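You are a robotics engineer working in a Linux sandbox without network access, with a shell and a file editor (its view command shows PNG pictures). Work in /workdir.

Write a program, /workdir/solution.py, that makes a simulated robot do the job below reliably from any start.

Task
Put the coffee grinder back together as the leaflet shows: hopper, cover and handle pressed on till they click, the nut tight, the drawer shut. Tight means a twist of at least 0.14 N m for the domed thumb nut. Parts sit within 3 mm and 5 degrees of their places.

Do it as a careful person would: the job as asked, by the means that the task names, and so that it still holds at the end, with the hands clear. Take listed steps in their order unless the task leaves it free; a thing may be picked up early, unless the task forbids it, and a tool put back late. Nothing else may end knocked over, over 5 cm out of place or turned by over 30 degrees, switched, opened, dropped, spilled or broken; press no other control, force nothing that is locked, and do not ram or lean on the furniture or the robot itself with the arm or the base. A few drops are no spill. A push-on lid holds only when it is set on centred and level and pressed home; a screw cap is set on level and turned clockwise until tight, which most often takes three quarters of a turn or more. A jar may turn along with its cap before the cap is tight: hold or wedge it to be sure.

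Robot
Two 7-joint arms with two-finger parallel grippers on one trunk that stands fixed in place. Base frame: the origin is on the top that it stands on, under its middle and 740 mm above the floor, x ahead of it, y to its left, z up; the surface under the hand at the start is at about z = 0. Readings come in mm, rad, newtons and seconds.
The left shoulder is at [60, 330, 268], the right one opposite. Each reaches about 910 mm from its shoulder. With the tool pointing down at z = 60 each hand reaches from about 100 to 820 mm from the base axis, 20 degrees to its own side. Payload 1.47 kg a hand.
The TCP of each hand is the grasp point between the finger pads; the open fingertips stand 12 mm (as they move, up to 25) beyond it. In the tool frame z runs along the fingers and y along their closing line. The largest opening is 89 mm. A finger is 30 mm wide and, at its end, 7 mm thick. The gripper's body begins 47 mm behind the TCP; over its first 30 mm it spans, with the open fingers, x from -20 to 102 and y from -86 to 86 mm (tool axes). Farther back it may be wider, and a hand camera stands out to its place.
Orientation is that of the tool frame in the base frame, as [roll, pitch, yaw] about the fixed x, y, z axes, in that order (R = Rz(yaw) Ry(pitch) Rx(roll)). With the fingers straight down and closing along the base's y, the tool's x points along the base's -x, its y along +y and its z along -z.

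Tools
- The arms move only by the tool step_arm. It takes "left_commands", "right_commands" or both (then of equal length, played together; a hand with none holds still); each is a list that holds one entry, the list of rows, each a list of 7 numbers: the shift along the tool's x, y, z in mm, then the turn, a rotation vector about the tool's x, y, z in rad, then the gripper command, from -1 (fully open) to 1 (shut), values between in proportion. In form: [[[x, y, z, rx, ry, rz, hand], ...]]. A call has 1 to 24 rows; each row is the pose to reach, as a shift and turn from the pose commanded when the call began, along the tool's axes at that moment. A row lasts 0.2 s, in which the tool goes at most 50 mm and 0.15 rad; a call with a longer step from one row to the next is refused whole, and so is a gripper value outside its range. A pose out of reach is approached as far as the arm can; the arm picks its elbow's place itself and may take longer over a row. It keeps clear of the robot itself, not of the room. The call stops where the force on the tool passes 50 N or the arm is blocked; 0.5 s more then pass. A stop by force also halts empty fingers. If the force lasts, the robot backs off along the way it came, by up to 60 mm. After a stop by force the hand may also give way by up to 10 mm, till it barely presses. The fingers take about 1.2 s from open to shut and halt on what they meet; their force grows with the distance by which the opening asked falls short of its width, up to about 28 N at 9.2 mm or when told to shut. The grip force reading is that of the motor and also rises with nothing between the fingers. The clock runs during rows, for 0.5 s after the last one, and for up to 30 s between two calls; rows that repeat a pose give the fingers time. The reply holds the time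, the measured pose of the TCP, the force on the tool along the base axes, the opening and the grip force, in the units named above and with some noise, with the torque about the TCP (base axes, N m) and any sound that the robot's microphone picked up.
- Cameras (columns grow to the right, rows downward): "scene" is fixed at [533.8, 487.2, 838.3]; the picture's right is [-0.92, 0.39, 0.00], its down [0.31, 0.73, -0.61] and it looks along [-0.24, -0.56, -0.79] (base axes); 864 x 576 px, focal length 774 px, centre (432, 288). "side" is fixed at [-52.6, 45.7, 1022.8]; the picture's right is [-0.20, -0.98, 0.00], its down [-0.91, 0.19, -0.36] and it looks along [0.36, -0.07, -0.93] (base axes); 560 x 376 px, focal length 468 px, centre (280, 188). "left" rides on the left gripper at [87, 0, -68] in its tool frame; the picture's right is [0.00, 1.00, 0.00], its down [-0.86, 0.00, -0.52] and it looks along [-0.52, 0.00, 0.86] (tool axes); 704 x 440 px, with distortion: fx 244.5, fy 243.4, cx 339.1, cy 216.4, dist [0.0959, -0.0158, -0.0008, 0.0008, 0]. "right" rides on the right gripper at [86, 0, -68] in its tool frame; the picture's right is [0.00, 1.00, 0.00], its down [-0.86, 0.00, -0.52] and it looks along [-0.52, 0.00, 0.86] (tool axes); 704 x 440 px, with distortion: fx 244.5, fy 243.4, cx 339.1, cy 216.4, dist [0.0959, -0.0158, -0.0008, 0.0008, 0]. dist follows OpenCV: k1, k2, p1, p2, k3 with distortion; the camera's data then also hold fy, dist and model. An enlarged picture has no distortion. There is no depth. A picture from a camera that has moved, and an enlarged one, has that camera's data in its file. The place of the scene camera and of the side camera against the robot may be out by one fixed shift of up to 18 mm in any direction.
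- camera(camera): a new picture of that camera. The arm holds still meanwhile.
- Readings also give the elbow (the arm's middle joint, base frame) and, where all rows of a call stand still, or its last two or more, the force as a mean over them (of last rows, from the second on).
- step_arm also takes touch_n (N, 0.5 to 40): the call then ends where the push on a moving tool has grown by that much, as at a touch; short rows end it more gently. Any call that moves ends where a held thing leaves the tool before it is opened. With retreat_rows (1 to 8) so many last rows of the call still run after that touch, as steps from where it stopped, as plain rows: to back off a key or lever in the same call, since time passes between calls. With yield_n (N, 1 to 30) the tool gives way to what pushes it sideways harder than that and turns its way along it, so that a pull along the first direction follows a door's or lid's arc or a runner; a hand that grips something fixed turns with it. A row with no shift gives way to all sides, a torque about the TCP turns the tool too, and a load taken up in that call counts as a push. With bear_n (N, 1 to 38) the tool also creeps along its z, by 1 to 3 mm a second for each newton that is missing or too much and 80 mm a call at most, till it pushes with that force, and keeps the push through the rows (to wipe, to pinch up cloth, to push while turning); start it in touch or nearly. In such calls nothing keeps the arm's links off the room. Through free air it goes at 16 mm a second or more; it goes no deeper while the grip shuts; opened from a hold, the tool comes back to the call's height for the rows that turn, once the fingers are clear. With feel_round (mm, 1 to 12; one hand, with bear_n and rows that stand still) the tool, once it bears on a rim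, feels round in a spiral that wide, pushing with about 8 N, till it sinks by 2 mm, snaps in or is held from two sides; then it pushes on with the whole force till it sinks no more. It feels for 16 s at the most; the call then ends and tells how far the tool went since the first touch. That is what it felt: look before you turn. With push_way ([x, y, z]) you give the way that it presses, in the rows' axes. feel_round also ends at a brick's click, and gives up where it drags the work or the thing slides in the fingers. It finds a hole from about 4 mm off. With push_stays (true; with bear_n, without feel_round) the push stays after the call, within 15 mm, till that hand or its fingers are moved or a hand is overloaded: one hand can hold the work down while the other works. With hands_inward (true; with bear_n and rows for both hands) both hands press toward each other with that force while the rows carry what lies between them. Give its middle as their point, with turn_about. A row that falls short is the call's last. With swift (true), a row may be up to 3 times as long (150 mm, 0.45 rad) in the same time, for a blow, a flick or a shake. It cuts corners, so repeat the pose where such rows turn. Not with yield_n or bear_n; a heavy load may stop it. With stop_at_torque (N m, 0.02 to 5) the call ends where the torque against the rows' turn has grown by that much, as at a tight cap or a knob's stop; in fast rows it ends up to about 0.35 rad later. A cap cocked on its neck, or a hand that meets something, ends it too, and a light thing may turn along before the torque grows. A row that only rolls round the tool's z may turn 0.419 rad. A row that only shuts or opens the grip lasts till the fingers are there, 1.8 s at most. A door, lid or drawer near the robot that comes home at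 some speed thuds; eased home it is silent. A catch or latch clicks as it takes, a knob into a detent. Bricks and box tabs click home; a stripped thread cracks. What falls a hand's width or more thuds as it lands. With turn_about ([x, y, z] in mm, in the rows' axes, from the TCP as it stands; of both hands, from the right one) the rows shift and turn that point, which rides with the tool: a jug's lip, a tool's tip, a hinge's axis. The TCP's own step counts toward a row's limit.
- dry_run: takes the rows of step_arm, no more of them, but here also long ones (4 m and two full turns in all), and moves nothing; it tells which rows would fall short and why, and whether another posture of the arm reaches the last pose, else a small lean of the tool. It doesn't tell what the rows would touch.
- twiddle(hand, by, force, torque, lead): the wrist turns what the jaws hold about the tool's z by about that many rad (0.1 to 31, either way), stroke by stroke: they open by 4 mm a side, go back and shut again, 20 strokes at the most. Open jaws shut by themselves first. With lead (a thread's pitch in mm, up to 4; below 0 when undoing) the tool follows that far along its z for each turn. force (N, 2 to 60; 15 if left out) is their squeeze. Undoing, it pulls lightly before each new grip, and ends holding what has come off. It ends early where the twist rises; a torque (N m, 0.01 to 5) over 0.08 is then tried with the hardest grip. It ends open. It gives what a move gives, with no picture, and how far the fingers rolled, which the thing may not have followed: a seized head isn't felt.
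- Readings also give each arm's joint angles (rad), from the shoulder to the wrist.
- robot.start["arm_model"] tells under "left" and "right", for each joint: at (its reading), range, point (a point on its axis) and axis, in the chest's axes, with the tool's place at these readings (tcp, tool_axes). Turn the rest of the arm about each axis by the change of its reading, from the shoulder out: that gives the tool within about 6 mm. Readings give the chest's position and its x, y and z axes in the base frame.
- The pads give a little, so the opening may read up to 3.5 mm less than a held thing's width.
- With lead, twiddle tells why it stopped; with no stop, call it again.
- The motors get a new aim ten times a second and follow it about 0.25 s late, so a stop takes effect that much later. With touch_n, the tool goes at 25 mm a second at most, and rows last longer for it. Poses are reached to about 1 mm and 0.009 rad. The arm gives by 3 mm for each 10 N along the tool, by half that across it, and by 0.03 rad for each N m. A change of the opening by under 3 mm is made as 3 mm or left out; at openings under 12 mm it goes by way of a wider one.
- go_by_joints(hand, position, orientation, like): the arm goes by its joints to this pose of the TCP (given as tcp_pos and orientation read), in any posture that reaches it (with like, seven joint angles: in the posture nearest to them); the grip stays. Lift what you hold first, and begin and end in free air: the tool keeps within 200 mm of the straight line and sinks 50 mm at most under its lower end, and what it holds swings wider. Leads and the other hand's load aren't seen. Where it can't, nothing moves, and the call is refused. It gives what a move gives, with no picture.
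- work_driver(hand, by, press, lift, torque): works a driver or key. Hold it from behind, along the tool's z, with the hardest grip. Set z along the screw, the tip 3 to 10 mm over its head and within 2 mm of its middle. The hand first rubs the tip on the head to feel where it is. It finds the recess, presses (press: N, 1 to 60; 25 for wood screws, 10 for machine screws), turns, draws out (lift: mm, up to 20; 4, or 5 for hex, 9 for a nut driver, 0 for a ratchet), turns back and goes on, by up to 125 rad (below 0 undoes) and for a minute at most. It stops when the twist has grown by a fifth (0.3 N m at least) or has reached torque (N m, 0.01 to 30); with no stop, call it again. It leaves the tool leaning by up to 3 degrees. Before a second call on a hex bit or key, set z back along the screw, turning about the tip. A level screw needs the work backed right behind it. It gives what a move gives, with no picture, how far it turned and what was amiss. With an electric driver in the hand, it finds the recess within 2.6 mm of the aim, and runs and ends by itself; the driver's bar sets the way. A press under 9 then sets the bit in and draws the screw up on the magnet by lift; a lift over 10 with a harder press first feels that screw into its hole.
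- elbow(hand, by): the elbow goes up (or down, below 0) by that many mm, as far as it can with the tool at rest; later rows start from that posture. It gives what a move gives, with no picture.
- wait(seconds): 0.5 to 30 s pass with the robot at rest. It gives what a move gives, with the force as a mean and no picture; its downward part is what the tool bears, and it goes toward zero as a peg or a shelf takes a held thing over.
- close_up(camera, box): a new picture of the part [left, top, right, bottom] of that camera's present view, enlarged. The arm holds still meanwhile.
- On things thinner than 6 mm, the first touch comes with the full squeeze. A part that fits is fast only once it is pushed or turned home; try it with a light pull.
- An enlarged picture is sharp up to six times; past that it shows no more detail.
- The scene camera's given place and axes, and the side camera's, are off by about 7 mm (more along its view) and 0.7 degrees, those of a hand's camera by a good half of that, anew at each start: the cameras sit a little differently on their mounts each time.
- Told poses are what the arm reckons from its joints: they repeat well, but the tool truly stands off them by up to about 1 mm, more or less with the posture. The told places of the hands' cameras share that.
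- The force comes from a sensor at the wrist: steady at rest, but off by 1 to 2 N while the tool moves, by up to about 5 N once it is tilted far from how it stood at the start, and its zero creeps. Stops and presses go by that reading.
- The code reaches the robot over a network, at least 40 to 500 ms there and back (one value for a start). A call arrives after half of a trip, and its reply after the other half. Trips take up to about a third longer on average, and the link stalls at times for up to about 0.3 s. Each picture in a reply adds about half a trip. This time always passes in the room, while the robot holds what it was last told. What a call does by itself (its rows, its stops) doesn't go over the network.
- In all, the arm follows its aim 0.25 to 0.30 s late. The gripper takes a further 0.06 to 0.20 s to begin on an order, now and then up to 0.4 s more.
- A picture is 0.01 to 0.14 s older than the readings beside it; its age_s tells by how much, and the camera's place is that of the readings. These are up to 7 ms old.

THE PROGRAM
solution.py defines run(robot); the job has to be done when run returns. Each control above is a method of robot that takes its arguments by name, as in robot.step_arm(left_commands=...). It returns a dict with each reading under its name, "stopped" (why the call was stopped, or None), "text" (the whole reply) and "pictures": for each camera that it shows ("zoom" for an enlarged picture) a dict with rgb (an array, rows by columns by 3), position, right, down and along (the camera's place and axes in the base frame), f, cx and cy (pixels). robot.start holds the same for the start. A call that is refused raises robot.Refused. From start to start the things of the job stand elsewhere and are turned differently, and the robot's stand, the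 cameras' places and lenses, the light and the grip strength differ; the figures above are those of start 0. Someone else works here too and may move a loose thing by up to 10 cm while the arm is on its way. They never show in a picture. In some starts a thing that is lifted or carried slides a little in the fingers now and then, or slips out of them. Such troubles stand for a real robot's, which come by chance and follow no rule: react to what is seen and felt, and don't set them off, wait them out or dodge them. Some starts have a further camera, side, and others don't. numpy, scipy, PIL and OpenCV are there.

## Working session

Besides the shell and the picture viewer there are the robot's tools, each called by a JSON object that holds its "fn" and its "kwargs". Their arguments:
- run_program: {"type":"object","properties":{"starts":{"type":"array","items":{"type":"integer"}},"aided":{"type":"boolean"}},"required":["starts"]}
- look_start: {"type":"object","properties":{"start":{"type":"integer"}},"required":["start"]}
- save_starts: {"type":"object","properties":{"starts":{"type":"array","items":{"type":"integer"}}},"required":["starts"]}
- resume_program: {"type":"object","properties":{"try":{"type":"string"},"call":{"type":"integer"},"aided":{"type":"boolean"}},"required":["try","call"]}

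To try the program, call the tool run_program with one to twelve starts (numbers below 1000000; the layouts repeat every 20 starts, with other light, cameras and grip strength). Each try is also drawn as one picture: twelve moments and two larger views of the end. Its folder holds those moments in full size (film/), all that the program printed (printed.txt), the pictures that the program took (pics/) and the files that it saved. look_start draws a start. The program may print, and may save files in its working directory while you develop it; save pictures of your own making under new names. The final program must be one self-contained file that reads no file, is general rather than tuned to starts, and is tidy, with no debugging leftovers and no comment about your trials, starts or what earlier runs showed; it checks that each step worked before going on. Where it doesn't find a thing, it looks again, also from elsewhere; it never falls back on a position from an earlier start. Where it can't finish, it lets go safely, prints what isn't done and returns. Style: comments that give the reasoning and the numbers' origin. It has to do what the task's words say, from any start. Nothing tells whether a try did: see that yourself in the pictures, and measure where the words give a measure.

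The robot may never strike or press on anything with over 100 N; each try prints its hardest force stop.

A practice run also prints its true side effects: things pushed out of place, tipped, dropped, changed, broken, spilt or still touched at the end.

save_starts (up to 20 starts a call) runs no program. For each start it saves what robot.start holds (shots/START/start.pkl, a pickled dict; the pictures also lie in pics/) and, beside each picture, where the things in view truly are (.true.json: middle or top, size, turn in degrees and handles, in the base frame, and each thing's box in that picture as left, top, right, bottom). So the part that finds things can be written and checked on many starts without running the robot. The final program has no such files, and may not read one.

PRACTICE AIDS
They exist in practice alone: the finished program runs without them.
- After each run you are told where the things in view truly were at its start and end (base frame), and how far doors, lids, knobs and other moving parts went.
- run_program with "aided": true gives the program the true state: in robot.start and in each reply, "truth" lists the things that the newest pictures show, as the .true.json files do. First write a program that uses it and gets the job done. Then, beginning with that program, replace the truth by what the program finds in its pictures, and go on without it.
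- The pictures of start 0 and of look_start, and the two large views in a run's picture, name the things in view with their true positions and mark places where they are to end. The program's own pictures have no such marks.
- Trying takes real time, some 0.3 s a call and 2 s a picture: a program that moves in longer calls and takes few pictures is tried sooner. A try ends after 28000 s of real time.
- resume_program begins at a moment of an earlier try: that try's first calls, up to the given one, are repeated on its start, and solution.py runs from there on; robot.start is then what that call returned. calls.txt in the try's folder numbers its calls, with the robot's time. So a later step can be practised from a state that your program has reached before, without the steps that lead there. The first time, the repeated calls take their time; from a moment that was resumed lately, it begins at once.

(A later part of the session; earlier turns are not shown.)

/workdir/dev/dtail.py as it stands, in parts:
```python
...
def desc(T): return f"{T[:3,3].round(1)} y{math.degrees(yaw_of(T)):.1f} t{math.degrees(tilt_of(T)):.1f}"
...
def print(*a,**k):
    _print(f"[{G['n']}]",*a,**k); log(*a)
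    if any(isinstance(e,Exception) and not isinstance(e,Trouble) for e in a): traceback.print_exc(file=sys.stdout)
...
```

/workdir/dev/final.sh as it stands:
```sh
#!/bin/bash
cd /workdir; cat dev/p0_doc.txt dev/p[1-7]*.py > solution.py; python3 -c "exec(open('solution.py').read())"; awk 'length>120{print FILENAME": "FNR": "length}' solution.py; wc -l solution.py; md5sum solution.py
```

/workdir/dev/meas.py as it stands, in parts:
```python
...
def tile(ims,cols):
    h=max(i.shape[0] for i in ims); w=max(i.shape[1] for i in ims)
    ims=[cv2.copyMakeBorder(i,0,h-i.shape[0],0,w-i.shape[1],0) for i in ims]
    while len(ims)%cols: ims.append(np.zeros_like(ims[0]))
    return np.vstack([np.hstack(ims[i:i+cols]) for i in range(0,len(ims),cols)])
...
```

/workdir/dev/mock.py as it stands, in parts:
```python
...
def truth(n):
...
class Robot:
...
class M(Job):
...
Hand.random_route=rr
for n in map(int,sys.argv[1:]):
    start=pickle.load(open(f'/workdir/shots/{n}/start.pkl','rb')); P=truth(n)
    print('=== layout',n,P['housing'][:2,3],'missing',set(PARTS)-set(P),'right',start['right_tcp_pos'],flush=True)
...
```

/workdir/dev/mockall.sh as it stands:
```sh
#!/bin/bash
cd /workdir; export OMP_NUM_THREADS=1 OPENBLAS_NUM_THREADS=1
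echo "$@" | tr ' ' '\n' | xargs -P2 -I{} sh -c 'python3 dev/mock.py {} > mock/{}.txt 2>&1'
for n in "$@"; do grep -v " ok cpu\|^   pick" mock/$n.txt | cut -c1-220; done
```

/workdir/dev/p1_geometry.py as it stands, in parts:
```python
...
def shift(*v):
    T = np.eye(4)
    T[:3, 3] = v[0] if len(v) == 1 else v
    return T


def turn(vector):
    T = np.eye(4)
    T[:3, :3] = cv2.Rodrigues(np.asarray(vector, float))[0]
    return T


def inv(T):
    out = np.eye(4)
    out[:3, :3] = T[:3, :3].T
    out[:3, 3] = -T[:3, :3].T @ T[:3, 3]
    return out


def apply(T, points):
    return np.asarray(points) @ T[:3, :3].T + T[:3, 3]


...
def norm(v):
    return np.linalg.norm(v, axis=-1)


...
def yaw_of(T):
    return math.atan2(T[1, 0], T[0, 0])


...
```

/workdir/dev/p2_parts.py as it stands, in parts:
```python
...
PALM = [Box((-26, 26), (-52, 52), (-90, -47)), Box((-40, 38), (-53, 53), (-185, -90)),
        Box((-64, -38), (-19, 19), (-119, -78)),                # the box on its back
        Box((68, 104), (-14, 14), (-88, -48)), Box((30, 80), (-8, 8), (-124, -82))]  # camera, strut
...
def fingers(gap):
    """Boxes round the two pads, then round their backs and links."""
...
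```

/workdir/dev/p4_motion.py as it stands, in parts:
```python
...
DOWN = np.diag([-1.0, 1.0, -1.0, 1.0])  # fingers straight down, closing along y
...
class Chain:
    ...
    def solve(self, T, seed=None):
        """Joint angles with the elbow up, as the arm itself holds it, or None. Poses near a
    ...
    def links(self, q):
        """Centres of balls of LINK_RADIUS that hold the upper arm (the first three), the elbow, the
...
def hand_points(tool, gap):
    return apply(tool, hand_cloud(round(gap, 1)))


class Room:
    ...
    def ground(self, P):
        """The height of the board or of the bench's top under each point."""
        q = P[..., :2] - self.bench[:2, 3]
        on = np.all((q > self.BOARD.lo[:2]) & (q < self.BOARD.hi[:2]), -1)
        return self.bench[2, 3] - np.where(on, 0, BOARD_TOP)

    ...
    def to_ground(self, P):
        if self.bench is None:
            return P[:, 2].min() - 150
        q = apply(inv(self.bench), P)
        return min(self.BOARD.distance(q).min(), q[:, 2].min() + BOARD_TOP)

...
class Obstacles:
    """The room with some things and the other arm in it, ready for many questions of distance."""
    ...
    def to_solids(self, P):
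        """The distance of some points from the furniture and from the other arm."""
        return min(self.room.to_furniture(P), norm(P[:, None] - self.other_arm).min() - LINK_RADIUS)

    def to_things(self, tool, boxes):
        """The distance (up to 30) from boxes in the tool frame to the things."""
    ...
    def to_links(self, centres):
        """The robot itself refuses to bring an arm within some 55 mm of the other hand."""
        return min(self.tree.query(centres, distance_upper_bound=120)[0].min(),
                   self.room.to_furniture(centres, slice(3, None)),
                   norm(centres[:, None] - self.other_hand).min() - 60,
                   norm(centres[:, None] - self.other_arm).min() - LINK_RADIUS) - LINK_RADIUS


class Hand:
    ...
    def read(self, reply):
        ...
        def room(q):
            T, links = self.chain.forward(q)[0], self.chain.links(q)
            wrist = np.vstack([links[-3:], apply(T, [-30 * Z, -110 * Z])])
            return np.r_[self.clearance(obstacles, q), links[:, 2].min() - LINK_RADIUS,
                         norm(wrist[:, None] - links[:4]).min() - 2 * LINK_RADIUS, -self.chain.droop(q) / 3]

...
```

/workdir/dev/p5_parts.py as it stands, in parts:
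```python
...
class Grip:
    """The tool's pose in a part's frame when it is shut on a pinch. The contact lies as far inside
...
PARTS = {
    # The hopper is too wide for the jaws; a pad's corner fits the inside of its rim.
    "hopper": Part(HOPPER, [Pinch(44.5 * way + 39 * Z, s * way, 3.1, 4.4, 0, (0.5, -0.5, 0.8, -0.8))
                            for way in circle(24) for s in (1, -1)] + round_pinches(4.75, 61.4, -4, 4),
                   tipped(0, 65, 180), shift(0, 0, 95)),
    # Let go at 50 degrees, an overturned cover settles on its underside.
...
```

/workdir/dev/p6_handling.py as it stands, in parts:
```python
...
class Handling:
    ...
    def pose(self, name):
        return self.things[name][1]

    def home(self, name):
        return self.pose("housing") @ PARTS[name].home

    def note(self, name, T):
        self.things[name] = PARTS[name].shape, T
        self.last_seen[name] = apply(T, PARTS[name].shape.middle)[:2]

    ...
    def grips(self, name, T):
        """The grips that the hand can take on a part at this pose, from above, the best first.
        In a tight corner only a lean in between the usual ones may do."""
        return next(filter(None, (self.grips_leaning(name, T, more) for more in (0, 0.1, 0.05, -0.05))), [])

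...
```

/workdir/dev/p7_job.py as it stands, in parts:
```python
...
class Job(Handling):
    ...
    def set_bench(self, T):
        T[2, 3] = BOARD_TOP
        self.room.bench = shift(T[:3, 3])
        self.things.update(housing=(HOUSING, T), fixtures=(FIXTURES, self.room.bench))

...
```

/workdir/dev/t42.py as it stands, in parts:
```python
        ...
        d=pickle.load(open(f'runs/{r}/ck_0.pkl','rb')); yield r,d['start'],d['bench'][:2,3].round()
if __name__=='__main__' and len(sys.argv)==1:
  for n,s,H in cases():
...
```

{"fn": "resume_program", "kwargs": {"try": "060_start59", "call": 868, "aided": true}}

```text
start 59: the program ran to its end; ended at 1746 s after 92 calls; force stops 0; side effects: none; picture: runs/064_start59/film.png
truly, at the start (base frame, mm): grounds drawer middle [292.0, -242.0, 29.0], turned -124.0 degrees; burr ring middle [305.0, 77.0, 26.0], turned -173.0 degrees; burr spindle middle [475.0, -180.0, 86.0], turned -90.0 degrees; knurled collar middle [475.0, -250.0, 20.0], turned -90.0 degrees; fibre washer middle [415.0, -250.0, 20.0], turned -90.0 degrees; grinder crank middle [406.0, -278.0, 22.0], turned 112.0 degrees; bean hopper middle [506.0, 120.0, 32.0], turned -45.0 degrees; hopper cover middle [346.0, 194.0, 26.0], turned -96.0 degrees; domed thumb nut middle [474.0, -332.0, 10.0], turned 34.0 degrees; crank handle middle [235.0, -77.0, 27.0], turned 142.0 degrees; blue hand towel middle [208.0, -487.0, 585.0], its own corners [[335.0, -486.0, 433.0], [98.0, -480.0, 444.0], [72.0, -492.0, 455.0], [343.0, -496.0, 461.0]], 6% lying open; grinder housing middle [420.0, -55.0, 58.0], turned -90.0 degrees; coffee grinder work board middle [365.0, -55.0, 21.0], turned -90.0 degrees
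truly, at the end (base frame, mm): grounds drawer middle [404.0, -57.0, 39.0], turned -90.0 degrees; burr ring middle [421.0, -56.0, 99.0], turned -168.0 degrees; burr spindle middle [421.0, -56.0, 139.0], turned -106.0 degrees; knurled collar middle [421.0, -56.0, 182.0], turned -44.0 degrees; fibre washer middle [421.0, -56.0, 189.0], turned -134.0 degrees; grinder crank middle [420.0, -94.0, 202.0], turned -91.0 degrees; bean hopper middle [421.0, -56.0, 127.0], turned -91.0 degrees; hopper cover middle [421.0, -56.0, 160.0], turned -49.0 degrees; domed thumb nut middle [421.0, -57.0, 214.0], turned 156.0 degrees; crank handle middle [400.0, 84.0, 27.0], turned 171.0 degrees; grinder housing middle [421.0, -56.0, 58.0], turned -90.0 degrees; coffee grinder work board middle [365.0, -55.0, 21.0], turned -90.0 degrees; coffee grinder leaflet middle [630.0, -220.0, 133.0], turned -90.0 degrees
begin tq [-0.02, -0.13, 0.0] yaw 150.0 spindle  y-105.0 t1 | crank  y-90.0 t1 | nut  y161.0 t1
held tq [0.03, -0.08, -0.01] yaw -179.9 spindle  y-105.0 t1 | crank  y-90.0 t1 | nut  y161.0 t1
over tq [0.06, -0.07, -0.01] yaw 90.0 spindle  y-105.0 t1 | crank  y-90.0 t1 | nut  y161.0 t1
grip tq [0.13, -0.09, 0.0] yaw 90.0 spindle  y-105.0 t1 | crank  y-90.0 t1 | nut  y162.0 t1
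ccw 3 tq [0.08, -0.07, -0.09] yaw 92.6 spindle  y-101.0 t1 | crank  y-89.0 t1 | nut  y164.0 t1
ccw 6 tq [0.06, -0.06, -0.09] yaw 96.1 spindle  y-99.0 t1 | crank  y-89.0 t1 | nut  y168.0 t1
ccw 9 tq [0.04, -0.06, -0.11] yaw 98.8 spindle  y-98.0 t1 | crank  y-89.0 t1 | nut  y170.0 t1
ccw 12 tq [0.05, 0.01, -0.13] yaw 102.0 spindle  y-98.0 t1 | crank  y-89.0 t1 | nut  y174.0 t1
ccw 15 tq [0.09, 0.04, -0.12] yaw 105.1 spindle  y-97.0 t1 | crank  y-89.0 t1 | nut  y177.0 t1
ccw 18 tq [0.06, 0.04, -0.11] yaw 107.9 spindle  y-97.0 t1 | crank  y-89.0 t1 | nut  y179.0 t1
ccw 21 tq [0.06, 0.08, -0.12] yaw 111.2 spindle  y-97.0 t1 | crank  y-89.0 t1 | nut  y-177.0 t1
ccw 24 tq [-0.04, -0.05, -0.1] yaw 114.0 spindle  y-97.0 t0 | crank  y-89.0 t0 | nut  y-175.0 t0
ccw 27 tq [-0.05, 0.05, -0.1] yaw 117.1 spindle  y-97.0 t0 | crank  y-89.0 t0 | nut  y-172.0 t0
ccw 30 tq [0.06, 0.03, -0.1] yaw 120.0 spindle  y-97.0 t0 | crank  y-89.0 t0 | nut  y-169.0 t0
ccw 24 tq [0.09, -0.1, 0.15] yaw 114.4 spindle  y-104.0 t1 | crank  y-94.0 t1 | nut  y-173.0 t1
ccw 18 tq [0.08, -0.2, 0.13] yaw 108.0 spindle  y-104.0 t1 | crank  y-93.0 t1 | nut  y-178.0 t1
ccw 12 tq [0.06, -0.23, 0.16] yaw 102.2 spindle  y-104.0 t1 | crank  y-93.0 t1 | nut  y178.0 t1
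ccw 6 tq [0.06, -0.19, 0.17] yaw 96.0 spindle  y-103.0 t1 | crank  y-93.0 t1 | nut  y172.0 t1
ccw 0 tq [0.13, -0.19, 0.17] yaw 90.2 spindle  y-103.0 t1 | crank  y-93.0 t1 | nut  y167.0 t1
ccw -6 tq [0.06, -0.23, 0.17] yaw 84.0 spindle  y-103.0 t1 | crank  y-93.0 t1 | nut  y161.0 t1
ccw -12 tq [0.08, -0.26, 0.17] yaw 77.7 spindle  y-103.0 t1 | crank  y-93.0 t1 | nut  y155.0 t1
open tq [0.06, -0.11, -0.01] yaw 77.8 spindle  y-106.0 t1 | crank  y-91.0 t1 | nut  y156.0 t1
```

```bash
cd /workdir; dev/final.sh; cmp solution.py dev/final_v1.py && echo same
```

```text
2300 solution.py
2c2b75c7e0613f3b5ea9af34c6bf0276  solution.py
same
```

{"fn": "run_program", "kwargs": {"starts": [106,107,108,109,110,111]}}

```text
start 106: the program ran to its end; ended at 1858 s after 882 calls; force stops 0; side effects: none; picture: runs/065_start106/film.png
truly, at the start (base frame, mm): grounds drawer middle [256.0, -319.0, 29.0], turned 98.0 degrees; burr ring middle [173.0, 72.0, 26.0], turned 12.0 degrees; burr spindle middle [425.0, -230.0, 86.0], turned -90.0 degrees; knurled collar middle [425.0, -300.0, 20.0], turned -90.0 degrees; fibre washer middle [365.0, -300.0, 20.0], turned -90.0 degrees; grinder crank middle [397.0, -364.0, 12.0], turned -169.0 degrees; bean hopper middle [425.0, 26.0, 32.0], turned 165.0 degrees; hopper cover middle [293.0, 65.0, 29.0], turned -90.0 degrees; domed thumb nut middle [370.0, -230.0, 20.0], turned -90.0 degrees; crank handle middle [236.0, 163.0, 17.0], turned 17.0 degrees; grinder housing middle [370.0, -105.0, 58.0], turned -90.0 degrees; blue hand towel middle [158.0, -537.0, 585.0], its own corners [[285.0, -536.0, 433.0], [48.0, -529.0, 444.0], [23.0, -540.0, 456.0], [293.0, -547.0, 461.0]], 6% lying open; coffee grinder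 work board middle [315.0, -105.0, 21.0], turned -90.0 degrees; coffee grinder leaflet middle [586.0, -257.0, 133.0], turned -91.0 degrees
truly, at the end (base frame, mm): grounds drawer middle [354.0, -105.0, 39.0], turned -90.0 degrees; burr ring middle [371.0, -106.0, 99.0], turned -19.0 degrees; burr spindle middle [371.0, -106.0, 139.0], turned -106.0 degrees; knurled collar middle [371.0, -106.0, 182.0], turned -76.0 degrees; fibre washer middle [372.0, -106.0, 189.0], turned -16.0 degrees; grinder crank middle [371.0, -144.0, 202.0], turned -91.0 degrees; bean hopper middle [371.0, -106.0, 127.0], turned 117.0 degrees; hopper cover middle [371.0, -106.0, 160.0], turned -105.0 degrees; domed thumb nut middle [371.0, -107.0, 214.0], turned 67.0 degrees; crank handle middle [370.0, -183.0, 215.0], turned 46.0 degrees; grinder housing middle [371.0, -106.0, 58.0], turned -90.0 degrees; coffee grinder work board middle [315.0, -105.0, 21.0], turned -90.0 degrees; blue hand towel middle [158.0, -537.0, 585.0], its own corners [[285.0, -536.0, 433.0], [48.0, -529.0, 444.0], [23.0, -540.0, 456.0], [293.0, -547.0, 461.0]], 6% lying open
Done: finding the grinder
Done: drawer
Done: burr ring
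Done: spindle
Done: hopper
Done: cover
Done: collar
Done: washer
Done: crank
Done: nut
Done: handle
Done: last check

start 107: the program ran to its end; ended at 1950 s after 953 calls; force stops 0; side effects: none; picture: runs/065_start107/film.png
truly, at the start (base frame, mm): grounds drawer middle [243.0, -288.0, 29.0], turned 134.0 degrees; burr ring middle [279.0, -48.0, 26.0], turned 119.0 degrees; burr spindle middle [475.0, -180.0, 86.0], turned -90.0 degrees; knurled collar middle [475.0, -250.0, 20.0], turned -90.0 degrees; fibre washer middle [439.0, -258.0, 12.0], turned -91.0 degrees; grinder crank middle [389.0, -271.0, 24.0], turned -112.0 degrees; bean hopper middle [516.0, 180.0, 27.0], turned -87.0 degrees; hopper cover middle [297.0, 112.0, 29.0], turned 81.0 degrees; domed thumb nut middle [502.0, -309.0, 10.0], turned -59.0 degrees; crank handle middle [248.0, 229.0, 17.0], turned -38.0 degrees; grinder housing middle [420.0, -55.0, 58.0], turned -90.0 degrees; coffee grinder leaflet middle [630.0, -220.0, 133.0], turned -90.0 degrees; coffee grinder work board middle [365.0, -55.0, 21.0], turned -90.0 degrees
truly, at the end (base frame, mm): grounds drawer middle [404.0, -54.0, 39.0], turned -90.0 degrees; burr ring middle [422.0, -54.0, 99.0], turned -136.0 degrees; burr spindle middle [421.0, -55.0, 139.0], turned -90.0 degrees; knurled collar middle [421.0, -54.0, 182.0], turned -135.0 degrees; fibre washer middle [421.0, -54.0, 189.0], turned -135.0 degrees; grinder crank middle [421.0, -92.0, 201.0], turned -90.0 degrees; bean hopper middle [421.0, -55.0, 127.0], turned -86.0 degrees; hopper cover middle [421.0, -55.0, 160.0], turned 21.0 degrees; domed thumb nut middle [502.0, -309.0, 10.0], turned -59.0 degrees; crank handle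 middle [248.0, 229.0, 17.0], turned -38.0 degrees
Done: finding the grinder
Done: drawer
Done: burr ring
Done: spindle
Done: hopper
Done: cover
Done: collar
Done: washer
Done: crank
Trying again: there is no way to move the nut to a free place
Trying again: there is no way to move the nut to a free place
Trying again: there is no way to move the nut to a free place
Trying again: there is no way to move the nut to a free place
Trying again: there is no way to move the nut to a free place
Trying again: there is no way to move the nut to a free place
Not done: nut, handle, last check

start 108: the program ran to its end; ended at 1737 s after 935 calls; force stops 0; side effects: none; picture: runs/065_start108/film.png
truly, at the start (base frame, mm): grounds drawer middle [209.0, -241.0, 28.0], turned 88.0 degrees; burr ring middle [296.0, 13.0, 26.0], turned 159.0 degrees; burr spindle middle [475.0, -180.0, 86.0], turned -90.0 degrees; knurled collar middle [475.0, -250.0, 20.0], turned -90.0 degrees; fibre washer middle [415.0, -250.0, 20.0], turned -90.0 degrees; grinder crank middle [385.0, -347.0, 12.0], turned -109.0 degrees; bean hopper middle [510.0, 114.0, 32.0], turned 116.0 degrees; hopper cover middle [301.0, 238.0, 19.0], turned -165.0 degrees; domed thumb nut middle [401.0, -164.0, 20.0], turned 89.0 degrees; crank handle middle [241.0, -103.0, 27.0], turned 163.0 degrees; grinder housing middle [420.0, -55.0, 58.0], turned -90.0 degrees; coffee grinder work board middle [365.0, -55.0, 21.0], turned -90.0 degrees; coffee grinder leaflet middle [632.0, -204.0, 133.0], turned -89.0 degrees
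truly, at the end (base frame, mm): grounds drawer middle [404.0, -56.0, 39.0], turned -90.0 degrees; burr ring middle [421.0, -56.0, 99.0], turned -67.0 degrees; burr spindle middle [421.0, -56.0, 139.0], turned -105.0 degrees; knurled collar middle [421.0, -56.0, 182.0], turned -60.0 degrees; fibre washer middle [421.0, -56.0, 189.0], turned -14.0 degrees; grinder crank middle [421.0, -94.0, 202.0], turned -90.0 degrees; bean hopper middle [421.0, -56.0, 127.0], turned 71.0 degrees; hopper cover middle [421.0, -56.0, 160.0], turned 165.0 degrees; domed thumb nut middle [421.0, -57.0, 214.0], turned 4.0 degrees; crank handle middle [421.0, -133.0, 215.0], turned 160.0 degrees; grinder housing middle [421.0, -56.0, 58.0], turned -90.0 degrees; coffee grinder work board middle [365.0, -55.0, 21.0], turned -90.0 degrees
Done: finding the grinder
Trying again: it slipped out of the fingers
Done: drawer
Done: burr ring
Done: spindle
Done: hopper
Done: cover
Done: collar
Done: washer
Done: crank
Done: nut
Done: handle
Done: last check

start 109: the program ran to its end; ended at 2207 s after 1109 calls; force stops 0; side effects: none; picture: runs/065_start109/film.png
truly, at the start (base frame, mm): grounds drawer middle [212.0, -352.0, 28.0], turned -136.0 degrees; burr ring middle [172.0, 152.0, 16.0], turned -123.0 degrees; burr spindle middle [425.0, -230.0, 86.0], turned -90.0 degrees; knurled collar middle [425.0, -300.0, 20.0], turned -90.0 degrees; fibre washer middle [365.0, -300.0, 20.0], turned -90.0 degrees; grinder crank middle [312.0, -240.0, 22.0], turned 178.0 degrees; bean hopper middle [337.0, 167.0, 22.0], turned 28.0 degrees; hopper cover middle [183.0, -144.0, 29.0], turned -176.0 degrees; domed thumb nut middle [352.0, -394.0, 10.0], turned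 -146.0 degrees; crank handle middle [152.0, -60.0, 17.0], turned 53.0 degrees; grinder housing middle [370.0, -105.0, 58.0], turned -90.0 degrees; coffee grinder work board middle [315.0, -105.0, 21.0], turned -90.0 degrees; coffee grinder leaflet middle [585.0, -256.0, 133.0], turned -88.0 degrees
truly, at the end (base frame, mm): grounds drawer middle [354.0, -106.0, 39.0], turned -90.0 degrees; burr ring middle [371.0, -106.0, 99.0], turned -93.0 degrees; burr spindle middle [371.0, -106.0, 139.0], turned -105.0 degrees; knurled collar middle [371.0, -106.0, 182.0], turned -77.0 degrees; fibre washer middle [371.0, -106.0, 189.0], turned -20.0 degrees; grinder crank middle [371.0, -144.0, 202.0], turned -90.0 degrees; bean hopper middle [371.0, -106.0, 127.0], turned -35.0 degrees; hopper cover middle [371.0, -106.0, 160.0], turned -176.0 degrees; domed thumb nut middle [371.0, -107.0, 214.0], turned 135.0 degrees; crank handle middle [371.0, -183.0, 215.0], turned 51.0 degrees; grinder housing middle [371.0, -106.0, 58.0], turned -90.0 degrees; coffee grinder work board middle [315.0, -105.0, 21.0], turned -90.0 degrees
Done: finding the grinder
Trying again: the drawer is no longer where it was
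Done: drawer
Done: burr ring
Done: spindle
Done: hopper
Done: cover
Done: collar
Done: washer
Trying again: it slipped out of the fingers
Done: crank
Trying again: it slipped out of the fingers
Done: nut
Done: handle
Done: last check

start 110: the program ran to its end; ended at 2304 s after 1291 calls; force stops 0; side effects: none; picture: runs/065_start110/film.png
truly, at the start (base frame, mm): grounds drawer middle [278.0, -308.0, 27.0], turned 50.0 degrees; burr ring middle [217.0, -71.0, 26.0], turned 1.0 degrees; burr spindle middle [475.0, -180.0, 86.0], turned -90.0 degrees; knurled collar middle [475.0, -250.0, 20.0], turned -90.0 degrees; fibre washer middle [415.0, -250.0, 20.0], turned -90.0 degrees; grinder crank middle [393.0, -149.0, 22.0], turned 10.0 degrees; bean hopper middle [522.0, 113.0, 30.0], turned -130.0 degrees; hopper cover middle [274.0, 47.0, 29.0], turned 81.0 degrees; domed thumb nut middle [439.0, -303.0, 10.0], turned 36.0 degrees; crank handle middle [327.0, 225.0, 17.0], turned 42.0 degrees; grinder housing middle [420.0, -55.0, 58.0], turned -90.0 degrees; coffee grinder work board middle [365.0, -55.0, 21.0], turned -90.0 degrees; blue hand towel middle [225.0, -486.0, 587.0], its own corners [[319.0, -474.0, 420.0], [98.0, -486.0, 446.0], [108.0, -517.0, 456.0], [384.0, -499.0, 478.0]], 8% lying open; coffee grinder leaflet middle [628.0, -218.0, 133.0], turned -90.0 degrees
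truly, at the end (base frame, mm): grounds drawer middle [404.0, -57.0, 39.0], turned -90.0 degrees; burr ring middle [421.0, -56.0, 99.0], turned 31.0 degrees; burr spindle middle [421.0, -56.0, 139.0], turned -105.0 degrees; knurled collar middle [421.0, -56.0, 182.0], turned -59.0 degrees; fibre washer middle [421.0, -56.0, 189.0], turned -135.0 degrees; grinder crank middle [421.0, -94.0, 202.0], turned -90.0 degrees; bean hopper middle [421.0, -56.0, 127.0], turned 60.0 degrees; hopper cover middle [421.0, -56.0, 160.0], turned 110.0 degrees; domed thumb nut middle [421.0, -57.0, 214.0], turned -83.0 degrees; crank handle middle [421.0, -133.0, 215.0], turned -17.0 degrees; blue hand towel middle [225.0, -486.0, 587.0], its own corners [[319.0, -474.0, 420.0], [98.0, -486.0, 446.0], [108.0, -517.0, 456.0], [384.0, -499.0, 478.0]], 8% lying open; grinder housing middle [421.0, -56.0, 58.0], turned -90.0 degrees; coffee grinder work board middle [365.0, -55.0, 21.0], turned -90.0 degrees
Done: finding the grinder
Trying again: the drawer does not find its sill
Done: drawer
Trying again: the ring is no longer where it was
Done: burr ring
Done: spindle
Done: hopper
Done: cover
Done: collar
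Done: washer
Trying again: it slipped out of the fingers
Done: crank
Trying again: it slipped out of the fingers
Done: nut
Done: handle
Done: last check

start 111: the program ran to its end; ended at 1628 s after 890 calls; force stops 0; side effects: none; picture: runs/065_start111/film.png
truly, at the start (base frame, mm): grounds drawer middle [273.0, -180.0, 29.0], turned 37.0 degrees; burr ring middle [186.0, 39.0, 23.0], turned 60.0 degrees; burr spindle middle [475.0, -180.0, 86.0], turned -90.0 degrees; knurled collar middle [475.0, -250.0, 20.0], turned -90.0 degrees; fibre washer middle [415.0, -250.0, 20.0], turned -90.0 degrees; grinder crank middle [373.0, -210.0, 30.0], turned -90.0 degrees; bean hopper middle [274.0, 237.0, 22.0], turned 10.0 degrees; hopper cover middle [507.0, 147.0, 27.0], turned -55.0 degrees; domed thumb nut middle [478.0, -339.0, 10.0], turned 135.0 degrees; crank handle middle [483.0, 38.0, 27.0], turned 86.0 degrees; blue hand towel middle [208.0, -487.0, 585.0], its own corners [[335.0, -486.0, 433.0], [98.0, -480.0, 444.0], [73.0, -489.0, 456.0], [343.0, -495.0, 461.0]], 6% lying open; grinder housing middle [420.0, -55.0, 58.0], turned -90.0 degrees; coffee grinder work board middle [365.0, -55.0, 21.0], turned -90.0 degrees
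truly, at the end (base frame, mm): grounds drawer middle [404.0, -56.0, 39.0], turned -90.0 degrees; burr ring middle [421.0, -56.0, 99.0], turned 23.0 degrees; burr spindle middle [421.0, -56.0, 139.0], turned -105.0 degrees; knurled collar middle [421.0, -56.0, 182.0], turned -46.0 degrees; fibre washer middle [422.0, -56.0, 189.0], turned -111.0 degrees; grinder crank middle [421.0, -94.0, 202.0], turned -90.0 degrees; bean hopper middle [421.0, -56.0, 127.0], turned -48.0 degrees; hopper cover middle [421.0, -56.0, 160.0], turned -116.0 degrees; domed thumb nut middle [422.0, -57.0, 214.0], turned -82.0 degrees; crank handle middle [421.0, -133.0, 215.0], turned -67.0 degrees; blue hand towel middle [208.0, -487.0, 585.0], its own corners [[335.0, -486.0, 433.0], [98.0, -480.0, 444.0], [73.0, -489.0, 456.0], [343.0, -495.0, 461.0]], 6% lying open; grinder housing middle [421.0, -56.0, 58.0], turned -90.0 degrees; coffee grinder work board middle [365.0, -55.0, 21.0], turned -90.0 degrees
Done: finding the grinder
Done: drawer
Done: burr ring
Done: spindle
Done: hopper
Done: cover
Done: collar
Done: washer
Done: crank
Done: nut
Done: handle
Done: last check
```

View /workdir/runs/065_start107/film.png

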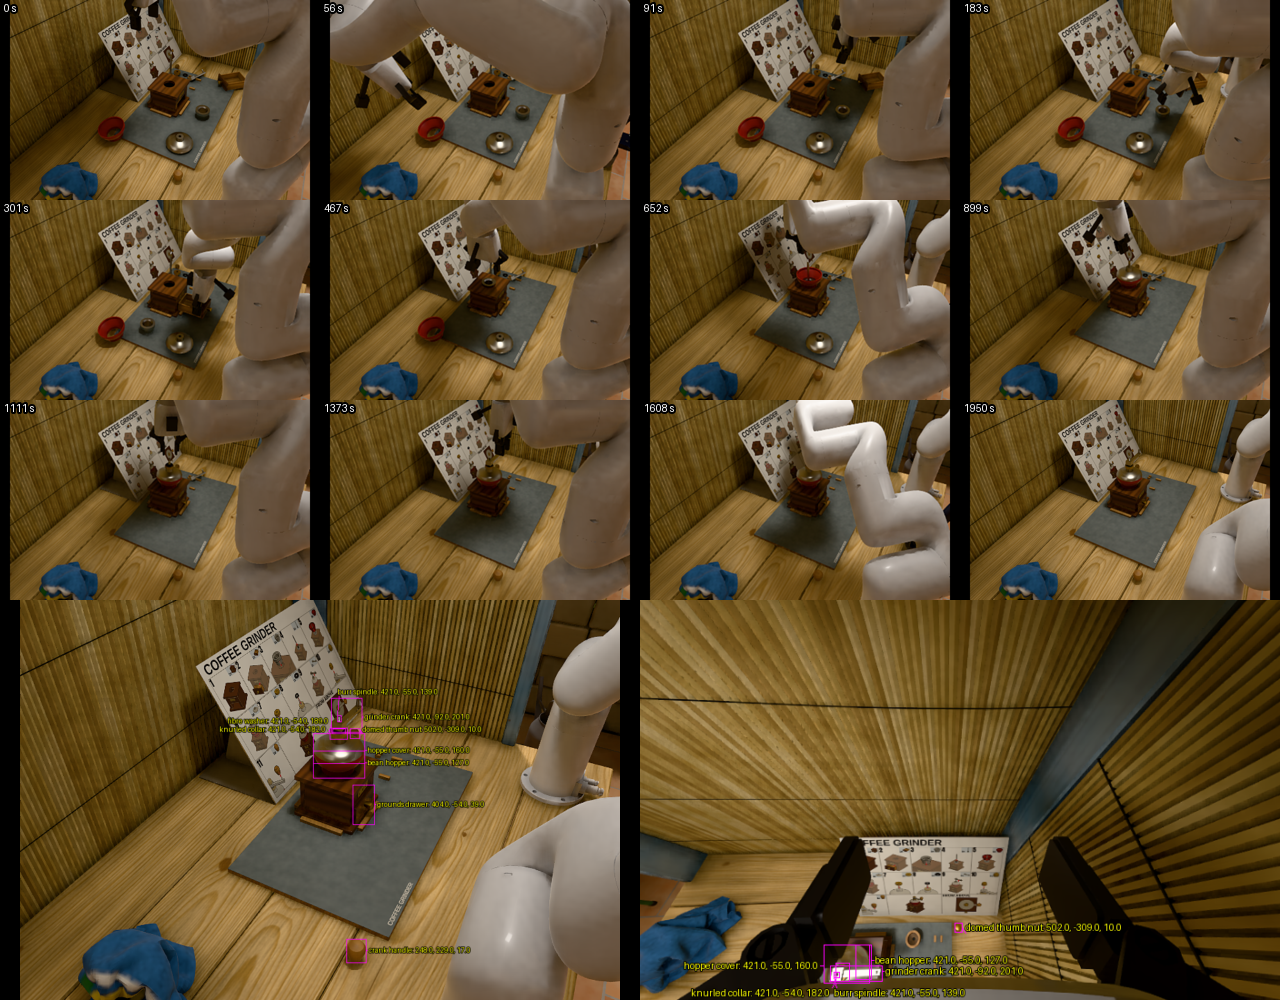

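```bash
cd /workdir; cat dev/dv.py | head -20; timeout 500 dev/mockall.sh 7 16; grep "pick nut" mock/7.txt mock/16.txt; grep -h "pick nut" runs/*start67/log.txt
```

```text
"""dev helpers"""
import pickle,sys,time,glob,json,os
for _f in sorted(glob.glob('/workdir/dev/p[1-7]*.py')): exec(open(_f).read())
np.set_printoptions(suppress=True,precision=2,linewidth=200)
BYNAME={n:p.shape for n,p in PARTS.items()}; BYNAME.update(fixtures=FIXTURES,housing=HOUSING,runway=Job.RUNWAY)
def draw(view,items,w=600,gamma=0.75,rad=7):
    im=np.ascontiguousarray(view.rgb[:,:,::-1]); im=(255*(im/255.)**gamma).astype(np.uint8)
    k=w/im.shape[1]; im=cv2.resize(im,None,fx=k,fy=k,interpolation=cv2.INTER_AREA if k<1 else cv2.INTER_CUBIC)
    for n,(shape,T) in enumerate(items):
        P,_=shape.edges(apply(inv(T),view.camera[:3,3])); P=apply(T,P); P=P[view.shows(P,items[:n]+items[n+1:])]
        for u in (view.project(P)+0.5)*k-0.5: cv2.circle(im,(int(u[0]*8),int(u[1]*8)),rad,[(0,255,0),(255,0,255),(255,255,0)][n%3],-1,cv2.LINE_AA,3)
    return im
def tile(ims,cols,out='/workdir/v/a.png'):
    h=max(i.shape[0] for i in ims); w=max(i.shape[1] for i in ims)
    ims=[cv2.copyMakeBorder(i,0,h-i.shape[0],0,w-i.shape[1],0) for i in ims]
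    while len(ims)%cols: ims.append(np.zeros_like(ims[0]))
    cv2.imwrite(out,np.vstack([np.hstack(ims[i:i+cols]) for i in range(0,len(ims),cols)]))
def desc(T): return f"{T[:3,3].round(2)} yaw {math.degrees(yaw_of(T)):.2f} tilt {math.degrees(tilt_of(T)):.2f}"
def unpack(d,m):
    v=View.__new__(View); v.rgb=d['rgb'] if 'rgb' in d else cv2.imdecode(d['jpg'],1); v.mount=m; v.focal=d['focal']; v.centre=d['centre']; v.size=np.array(v.rgb.shape[1::-1]); v.tool=d['tool']; v.slopes={}; v.scale=d.get('scale',1.5)
=== layout 7 [420. -55.] missing set() right [314.8, -339.2, 334.0]
   rows beyond my IK limits right 7 7 line <module> [-1.15 -1.06  0.59  2.33  0.52  1.76  2.42]
   random route right 6 0s travel
   put down [420. 105.  10.] yaw -120.00 tilt 0.00
   calibrate right 6
 nut FAILED NoRoom there is no way to move the nut to a free place ['fit_nut', 'lower_in', 'fetch', 'move_aside', 'move_aside', 'free_goal']
 last check FAILED NoRoom there is no room for the hand ['finish', 'travel', 'go_to']
=== layout 16 [ 420. -105.] missing set() right [351.5, -402.0, 324.4]
   rows beyond my IK limits right 7 8 line <module> [-0.42 -0.65  0.15  2.23  0.09  1.56  2.84]
   random route right 4 0s travel
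   put down [300.  35.  10.] yaw -90.00 tilt 0.00
   put down [180.  35.   0.] yaw -60.00 tilt 0.00
   random route left 5 1s travel
   random route left 5 2s travel
mock/16.txt:   pick nut left lean 0.40 cost 3.5 gap 38 w 21.6grep: runs/*start67/log.txt: No such file or directory
```

```bash
cd /workdir; cat > dev/t56.py <<'EOF'
src=open('/workdir/dev/mock.py').read()
exec(src[:src.index('for n in map(int')])
import collections
def setup(n,side='left'):
    start=pickle.load(open(f'/workdir/shots/{n}/start.pkl','rb')); P=truth(n)
    job=M(Robot(start)); job.truth=P; job.set_bench(P['housing'])
    for k in PARTS:
        if k not in('nut','handle'): P[k]=job.home(k)
        job.note(k,P[k])
    for h in (job.hand,job.helper):
        wrist = shift(280, -280 * h.chain.mirror, 800); T=wrist @ turn(-1.1 * Y) @ turn(math.pi * Z) @ DOWN @ shift(0, 0, 247)
        h.q=h.chain.solve(T); h.T=T
    if side=='right': job.hand,job.helper=job.helper,job.hand
    return job
if __name__=='__main__':
  for side in('left','right'):
    job=setup(7,side); name='nut'; T=job.pose(name); print(side,desc(T)); self=job
    hand, shape = self.hand, PARTS[name].shape
    obstacles, itself = hand.obstacles(name), Obstacles(self.room, [(shape, T)])
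    nearby = apply(inv(T), np.vstack([obstacles.cloud, apply(self.room.bench, self.room.BOARD_EDGE)]))
    nearby = nearby[norm(nearby - shape.middle) < shape.radius + 40]
    down=-T[2,:3]; rows=[]
    for pinch in PARTS[name].pinches:
        height = apply(T, pinch.point)[2] - self.room.ground(apply(T, pinch.point))
        for lean in np.arange(-1.05,1.06,0.1):
            grip = Grip(pinch, lean, down, height, shape.cloud, nearby); tool=T@grip.pose
            if grip.cost>20: continue
            r=[]
            for h in (0,20,45):
                t=shift(h*Z)@tool; q=hand.chain.solve(t)
                if q is None: r+=[-99]*4; continue
                P=hand_points(t,29.6)
                r+=[self.room.to_ground(P),obstacles.to_things(t,fingers(29.6)+PALM),obstacles.to_solids(P),obstacles.to_links(hand.chain.links(q))]
            rows.append((min(np.array(r)+np.tile([1.2,0,0,0],3)),math.degrees(yaw_of(tool)),lean,grip.cost,r))
    rows.sort(key=lambda r:-r[0])
    for r in rows[:10]: print(f'{r[0]:.1f} yaw {r[1]:.0f} lean {r[2]:.2f} cost {r[3]:.1f}',np.round(r[4],1))
    print(len(job.grips(name,T)))
EOF
python3 dev/t56.py; python3 -c "
import json,glob
for n in range(20):
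  for f in sorted(glob.glob(f'/workdir/shots/{n}/pics/*.true.json')):
    d={t['name']:t for t in json.load(open(f))['things']}
    if 'coffee grinder leaflet' in d and 'grinder housing' in d:
      l=d['coffee grinder leaflet']; h=d['grinder housing']['centre']; nut=d.get('domed thumb nut',{}).get('centre',[0,0,0]); print(n,[a-b for a,b in zip(l['centre'],h)][:2],l['yaw'],l['size'],l.get('tilt'),'nut',[a-b for a,b in zip(nut,h)][:2]); break
"
```

```text
left [ 502.02 -309.03    0.  ] yaw -59.00 tilt 0.00
-8.9 yaw -104 lean 0.45 cost 2.6 [ 2.3 28.3 -1.7 -8.9 16.7 30.   9.7  1.4 39.  30.  24.1 18.1]
-8.9 yaw 76 lean -0.45 cost 2.6 [ 2.3 23.9 -1.7 -8.9 16.7 25.5  9.7  1.3 39.  30.  24.1 18.1]
-16.9 yaw -89 lean 0.35 cost 2.2 [  2.3  30.    1.9 -16.9  20.2  30.   13.3  -3.4  40.6  30.   27.7  16.7]
-17.0 yaw 91 lean -0.35 cost 2.2 [  2.3   1.2   1.9 -17.   20.2  19.1  13.3  -3.4  40.6  30.   27.7  16.7]
-18.0 yaw -104 lean 0.55 cost 3.1 [  2.3  25.6  -3.7 -18.   17.3  30.    7.7  -8.3  39.2  30.   22.1   8.7]
-18.1 yaw 76 lean -0.55 cost 3.1 [  2.3  23.9  -3.7 -18.1  17.3  24.    7.7  -8.4  39.2  30.   22.1   8.6]
-26.5 yaw -74 lean 0.35 cost 2.2 [  2.3  30.    5.3 -26.5  17.3  30.   16.8 -11.   39.3  30.   31.1  10.9]
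-26.6 yaw 106 lean -0.35 cost 2.2 [  2.3   0.2   5.3 -26.6  17.3  19.1  16.8 -11.   39.3  30.   31.1  10.9]
-28.3 yaw -59 lean 0.35 cost 2.2 [  2.3  30.    2.9 -28.3  14.   30.   14.4 -11.6  37.9  30.   28.7  11. ]
-29.1 yaw -104 lean 0.65 cost 3.5 [  2.3  22.3  -6.1 -29.1  17.4  30.    5.4 -16.5  39.3  30.   19.7   0.8]
0
right [ 502.02 -309.03    0.  ] yaw -59.00 tilt 0.00
-0.0 yaw -89 lean 0.55 cost 3.1 [ 2.3 26.8 -0.   5.  21.  30.  11.4  4.3 41.  30.  25.8  3.4]
-1.4 yaw -74 lean 0.55 cost 3.1 [ 2.3 27.5  6.  -0.  18.  30.  17.5 -0.5 39.6 30.  31.8 -1.4]
-1.4 yaw -89 lean 0.65 cost 3.5 [ 2.3 15.6 -1.4 13.  21.2 30.  10.1 14.7 41.1 30.  24.4 13. ]
-1.6 yaw -119 lean 0.55 cost 6.0 [ 5.1 24.2 -1.6  3.8 17.2 30.   9.9  3.5 40.9 30.  24.2  3. ]
-3.0 yaw -89 lean 0.75 cost 4.1 [ 2.4  4.7 -3.   5.7 21.4 23.3  8.4 10.5 41.3 22.7 22.8 13.6]
-3.4 yaw 76 lean -0.45 cost 2.6 [ 2.3 23.9 -1.7 -3.2 16.7 25.5  9.7 -3.3 39.  30.  24.1 -3.4]
-3.5 yaw -104 lean 0.45 cost 2.6 [ 2.3 28.3 -1.7 -3.2 16.7 30.   9.7 -3.3 39.  30.  24.1 -3.5]
-3.7 yaw 76 lean -0.55 cost 3.1 [ 2.3 23.9 -3.7  6.6 17.3 24.   7.7  6.  39.2 30.  22.1  5.2]
-3.7 yaw -104 lean 0.55 cost 3.1 [ 2.3 25.6 -3.7  6.5 17.3 30.   7.7  5.9 39.2 30.  22.1  5.2]
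-4.6 yaw 91 lean -0.45 cost 2.6 [ 2.3 -3.   1.  -4.5 20.3  8.  12.5 -4.5 40.7 30.  26.8 -4.6]
0
0 [216.0, -144.0] -89.0 [420.0, 193.0, 265.0] 0 nut [-18.0, -142.0]
1 [217.0, -158.0] -91.0 [420.0, 193.0, 265.0] 0 nut [62.0, -284.0]
2 [213.0, -138.0] -90.0 [420.0, 193.0, 265.0] 0 nut [0.0, -125.0]
3 [210.0, -165.0] -90.0 [420.0, 193.0, 265.0] 0 nut [6.0, -284.0]
4 [210.0, -165.0] -90.0 [420.0, 193.0, 265.0] 0 nut [-42.0, -89.0]
5 [215.0, -163.0] -91.0 [420.0, 193.0, 265.0] 0 nut [9.0, -278.0]
6 [216.0, -152.0] -91.0 [420.0, 193.0, 265.0] 0 nut [0.0, -125.0]
7 [210.0, -165.0] -90.0 [420.0, 193.0, 265.0] 0 nut [82.0, -254.0]
8 [212.0, -149.0] -89.0 [420.0, 193.0, 265.0] 0 nut [-19.0, -109.0]
9 [215.0, -151.0] -88.0 [420.0, 193.0, 265.0] 0 nut [-18.0, -289.0]
10 [208.0, -163.0] -90.0 [420.0, 193.0, 265.0] 0 nut [19.0, -248.0]
11 [210.0, -165.0] -90.0 [420.0, 193.0, 265.0] 0 nut [58.0, -284.0]
12 [210.0, -165.0] -90.0 [420.0, 193.0, 265.0] 0 nut [-7.0, -105.0]
13 [214.0, -164.0] -92.0 [420.0, 193.0, 265.0] 0 nut [0.0, -125.0]
14 [210.0, -168.0] -89.0 [420.0, 193.0, 265.0] 0 nut [-32.0, -275.0]
15 [210.0, -165.0] -90.0 [420.0, 193.0, 265.0] 0 nut [57.0, -257.0]
16 [210.0, -165.0] -90.0 [420.0, 193.0, 265.0] 0 nut [-17.0, -261.0]
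17 [217.0, -121.0] -89.0 [420.0, 193.0, 265.0] 0 nut [67.0, -259.0]
18 [217.0, -54.0] -91.0 [420.0, 193.0, 265.0] 0 nut [55.0, -274.0]
19 [210.0, -165.0] -90.0 [420.0, 193.0, 265.0] 0 nut [54.0, -277.0]
```

```bash
cd /workdir; cat > dev/t57.py <<'EOF'
__name__='x'
exec(open('/workdir/dev/t56.py').read())
import sys
n=int(sys.argv[1])
for y in (-255,-285,-320):
  out=[]
  for x in (20,55,70,82,92):
    cell=''
    for side,built in(('left',1),('left',0),('right',1),('right',0)):
        job=setup(n,side)
        if not built:
            for k in PARTS:
                if k!='nut': job.things.pop(k)
        job.things.pop('handle',None)
        job.note('nut',job.room.bench@shift(x,y,-10))
        g=job.grips('nut',job.pose('nut')); cell+=f'{side[0]}{built}:{len(g):<3d}'
    out.append(f'x{x} '+cell)
  print(n,job.pose('housing')[:2,3],'y',y,' | '.join(out),flush=True)
EOF
export OMP_NUM_THREADS=1; (python3 dev/t57.py 7 > /tmp/m7.txt; python3 dev/t57.py 4 >/tmp/m4.txt) & (python3 dev/t57.py 1 > /tmp/m1.txt; python3 dev/t57.py 16 > /tmp/m16.txt) ; wait; cat /tmp/m7.txt /tmp/m1.txt /tmp/m16.txt /tmp/m4.txt
```

```text
7 [420. -55.] y -255 x20 l1:1  l0:19 r1:2  r0:6   | x55 l1:0  l0:10 r1:2  r0:4   | x70 l1:0  l0:9  r1:4  r0:5   | x82 l1:0  l0:3  r1:0  r0:2   | x92 l1:0  l0:0  r1:0  r0:1  
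7 [420. -55.] y -285 x20 l1:18 l0:36 r1:3  r0:6   | x55 l1:10 l0:30 r1:2  r0:4   | x70 l1:8  l0:25 r1:2  r0:2   | x82 l1:4  l0:17 r1:0  r0:1   | x92 l1:4  l0:7  r1:1  r0:1  
7 [420. -55.] y -320 x20 l1:13 l0:20 r1:3  r0:4   | x55 l1:6  l0:16 r1:3  r0:5   | x70 l1:6  l0:14 r1:1  r0:2   | x82 l1:3  l0:9  r1:0  r0:1   | x92 l1:2  l0:5  r1:0  r0:0  
1 [ 370. -105.] y -255 x20 l1:0  l0:14 r1:35 r0:41  | x55 l1:0  l0:11 r1:33 r0:37  | x70 l1:0  l0:8  r1:33 r0:36  | x82 l1:0  l0:4  r1:20 r0:24  | x92 l1:0  l0:1  r1:2  r0:1  
1 [ 370. -105.] y -285 x20 l1:6  l0:22 r1:59 r0:62  | x55 l1:4  l0:19 r1:55 r0:58  | x70 l1:3  l0:14 r1:49 r0:52  | x82 l1:2  l0:11 r1:28 r0:30  | x92 l1:1  l0:5  r1:3  r0:3  
1 [ 370. -105.] y -320 x20 l1:4  l0:12 r1:27 r0:29  | x55 l1:2  l0:8  r1:20 r0:22  | x70 l1:2  l0:5  r1:15 r0:16  | x82 l1:1  l0:3  r1:8  r0:10  | x92 l1:0  l0:3  r1:1  r0:1  
16 [ 420. -105.] y -255 x20 l1:0  l0:11 r1:35 r0:41  | x55 l1:0  l0:7  r1:31 r0:35  | x70 l1:0  l0:3  r1:31 r0:34  | x82 l1:0  l0:2  r1:18 r0:22  | x92 l1:0  l0:1  r1:2  r0:1  
16 [ 420. -105.] y -285 x20 l1:6  l0:15 r1:66 r0:69  | x55 l1:2  l0:9  r1:45 r0:48  | x70 l1:1  l0:7  r1:31 r0:34  | x82 l1:0  l0:4  r1:15 r0:17  | x92 l1:0  l0:3  r1:3  r0:3  
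16 [ 420. -105.] y -320 x20 l1:3  l0:5  r1:22 r0:25  | x55 l1:1  l0:3  r1:19 r0:22  | x70 l1:0  l0:1  r1:13 r0:15  | x82 l1:0  l0:0  r1:6  r0:8   | x92 l1:0  l0:0  r1:2  r0:2  
4 [ 420. -155.] y -255 x20 l1:0  l0:5  r1:35 r0:41  | x55 l1:0  l0:1  r1:33 r0:37  | x70 l1:0  l0:1  r1:33 r0:36  | x82 l1:0  l0:0  r1:20 r0:24  | x92 l1:0  l0:0  r1:2  r0:1  
4 [ 420. -155.] y -285 x20 l1:1  l0:2  r1:67 r0:70  | x55 l1:0  l0:0  r1:59 r0:62  | x70 l1:0  l0:0  r1:57 r0:60  | x82 l1:0  l0:0  r1:31 r0:33  | x92 l1:0  l0:0  r1:5  r0:5  
4 [ 420. -155.] y -320 x20 l1:0  l0:0  r1:27 r0:30  | x55 l1:0  l0:0  r1:22 r0:25  | x70 l1:0  l0:0  r1:17 r0:19  | x82 l1:0  l0:0  r1:9  r0:11  | x92 l1:0  l0:0  r1:1  r0:1  
```

```bash
cd /workdir; cat > dev/t58.py <<'EOF'
__name__='x'
exec(open('/workdir/dev/t56.py').read())
import sys
n=int(sys.argv[1])
for x,y in ((20,-250),(55,-255),(70,-255),(82,-254),(70,-285)):
    cell=''
    for stage in range(5):
        job=setup(n); B=job.room.bench
        job.things.pop('handle',None)
        if stage<4: job.things.pop('crank')
        if stage<3:
            job.note('collar',B@shift(55,-195,6)); job.note('washer',B@shift(-5,-195,8)); job.things.pop('cover')
        if stage<2: job.things.pop('hopper')
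        if stage<1: job.note('spindle',B@shift(55,-125,0))
        job.note('nut',job.room.bench@shift(x,y,-10))
        t=time.time(); g=job.grips('nut',job.pose('nut')); cell+=f' s{stage}:{len(g):<3d}'
    print(n,job.pose('housing')[:2,3],x,y,cell,f'{time.time()-t:.1f}s',flush=True)
EOF
export OMP_NUM_THREADS=1; (python3 dev/t58.py 7 > /tmp/m7.txt) & (python3 dev/t58.py 1 > /tmp/m1.txt) ; wait; cat /tmp/m7.txt /tmp/m1.txt
```

```text
7 [420. -55.] 20 -250  s0:10  s1:10  s2:10  s3:10  s4:2   0.8s
7 [420. -55.] 55 -255  s0:7   s1:5   s2:5   s3:5   s4:0   1.2s
7 [420. -55.] 70 -255  s0:5   s1:1   s2:1   s3:1   s4:0   1.2s
7 [420. -55.] 82 -254  s0:2   s1:1   s2:1   s3:1   s4:0   1.0s
7 [420. -55.] 70 -285  s0:18  s1:17  s2:17  s3:17  s4:8   0.6s
1 [ 370. -105.] 20 -250  s0:5   s1:2   s2:2   s3:2   s4:0   0.8s
1 [ 370. -105.] 55 -255  s0:8   s1:1   s2:1   s3:1   s4:0   1.1s
1 [ 370. -105.] 70 -255  s0:3   s1:1   s2:1   s3:1   s4:0   1.0s
1 [ 370. -105.] 82 -254  s0:2   s1:1   s2:1   s3:1   s4:0   1.0s
1 [ 370. -105.] 70 -285  s0:9   s1:7   s2:7   s3:7   s4:3   0.4s
```

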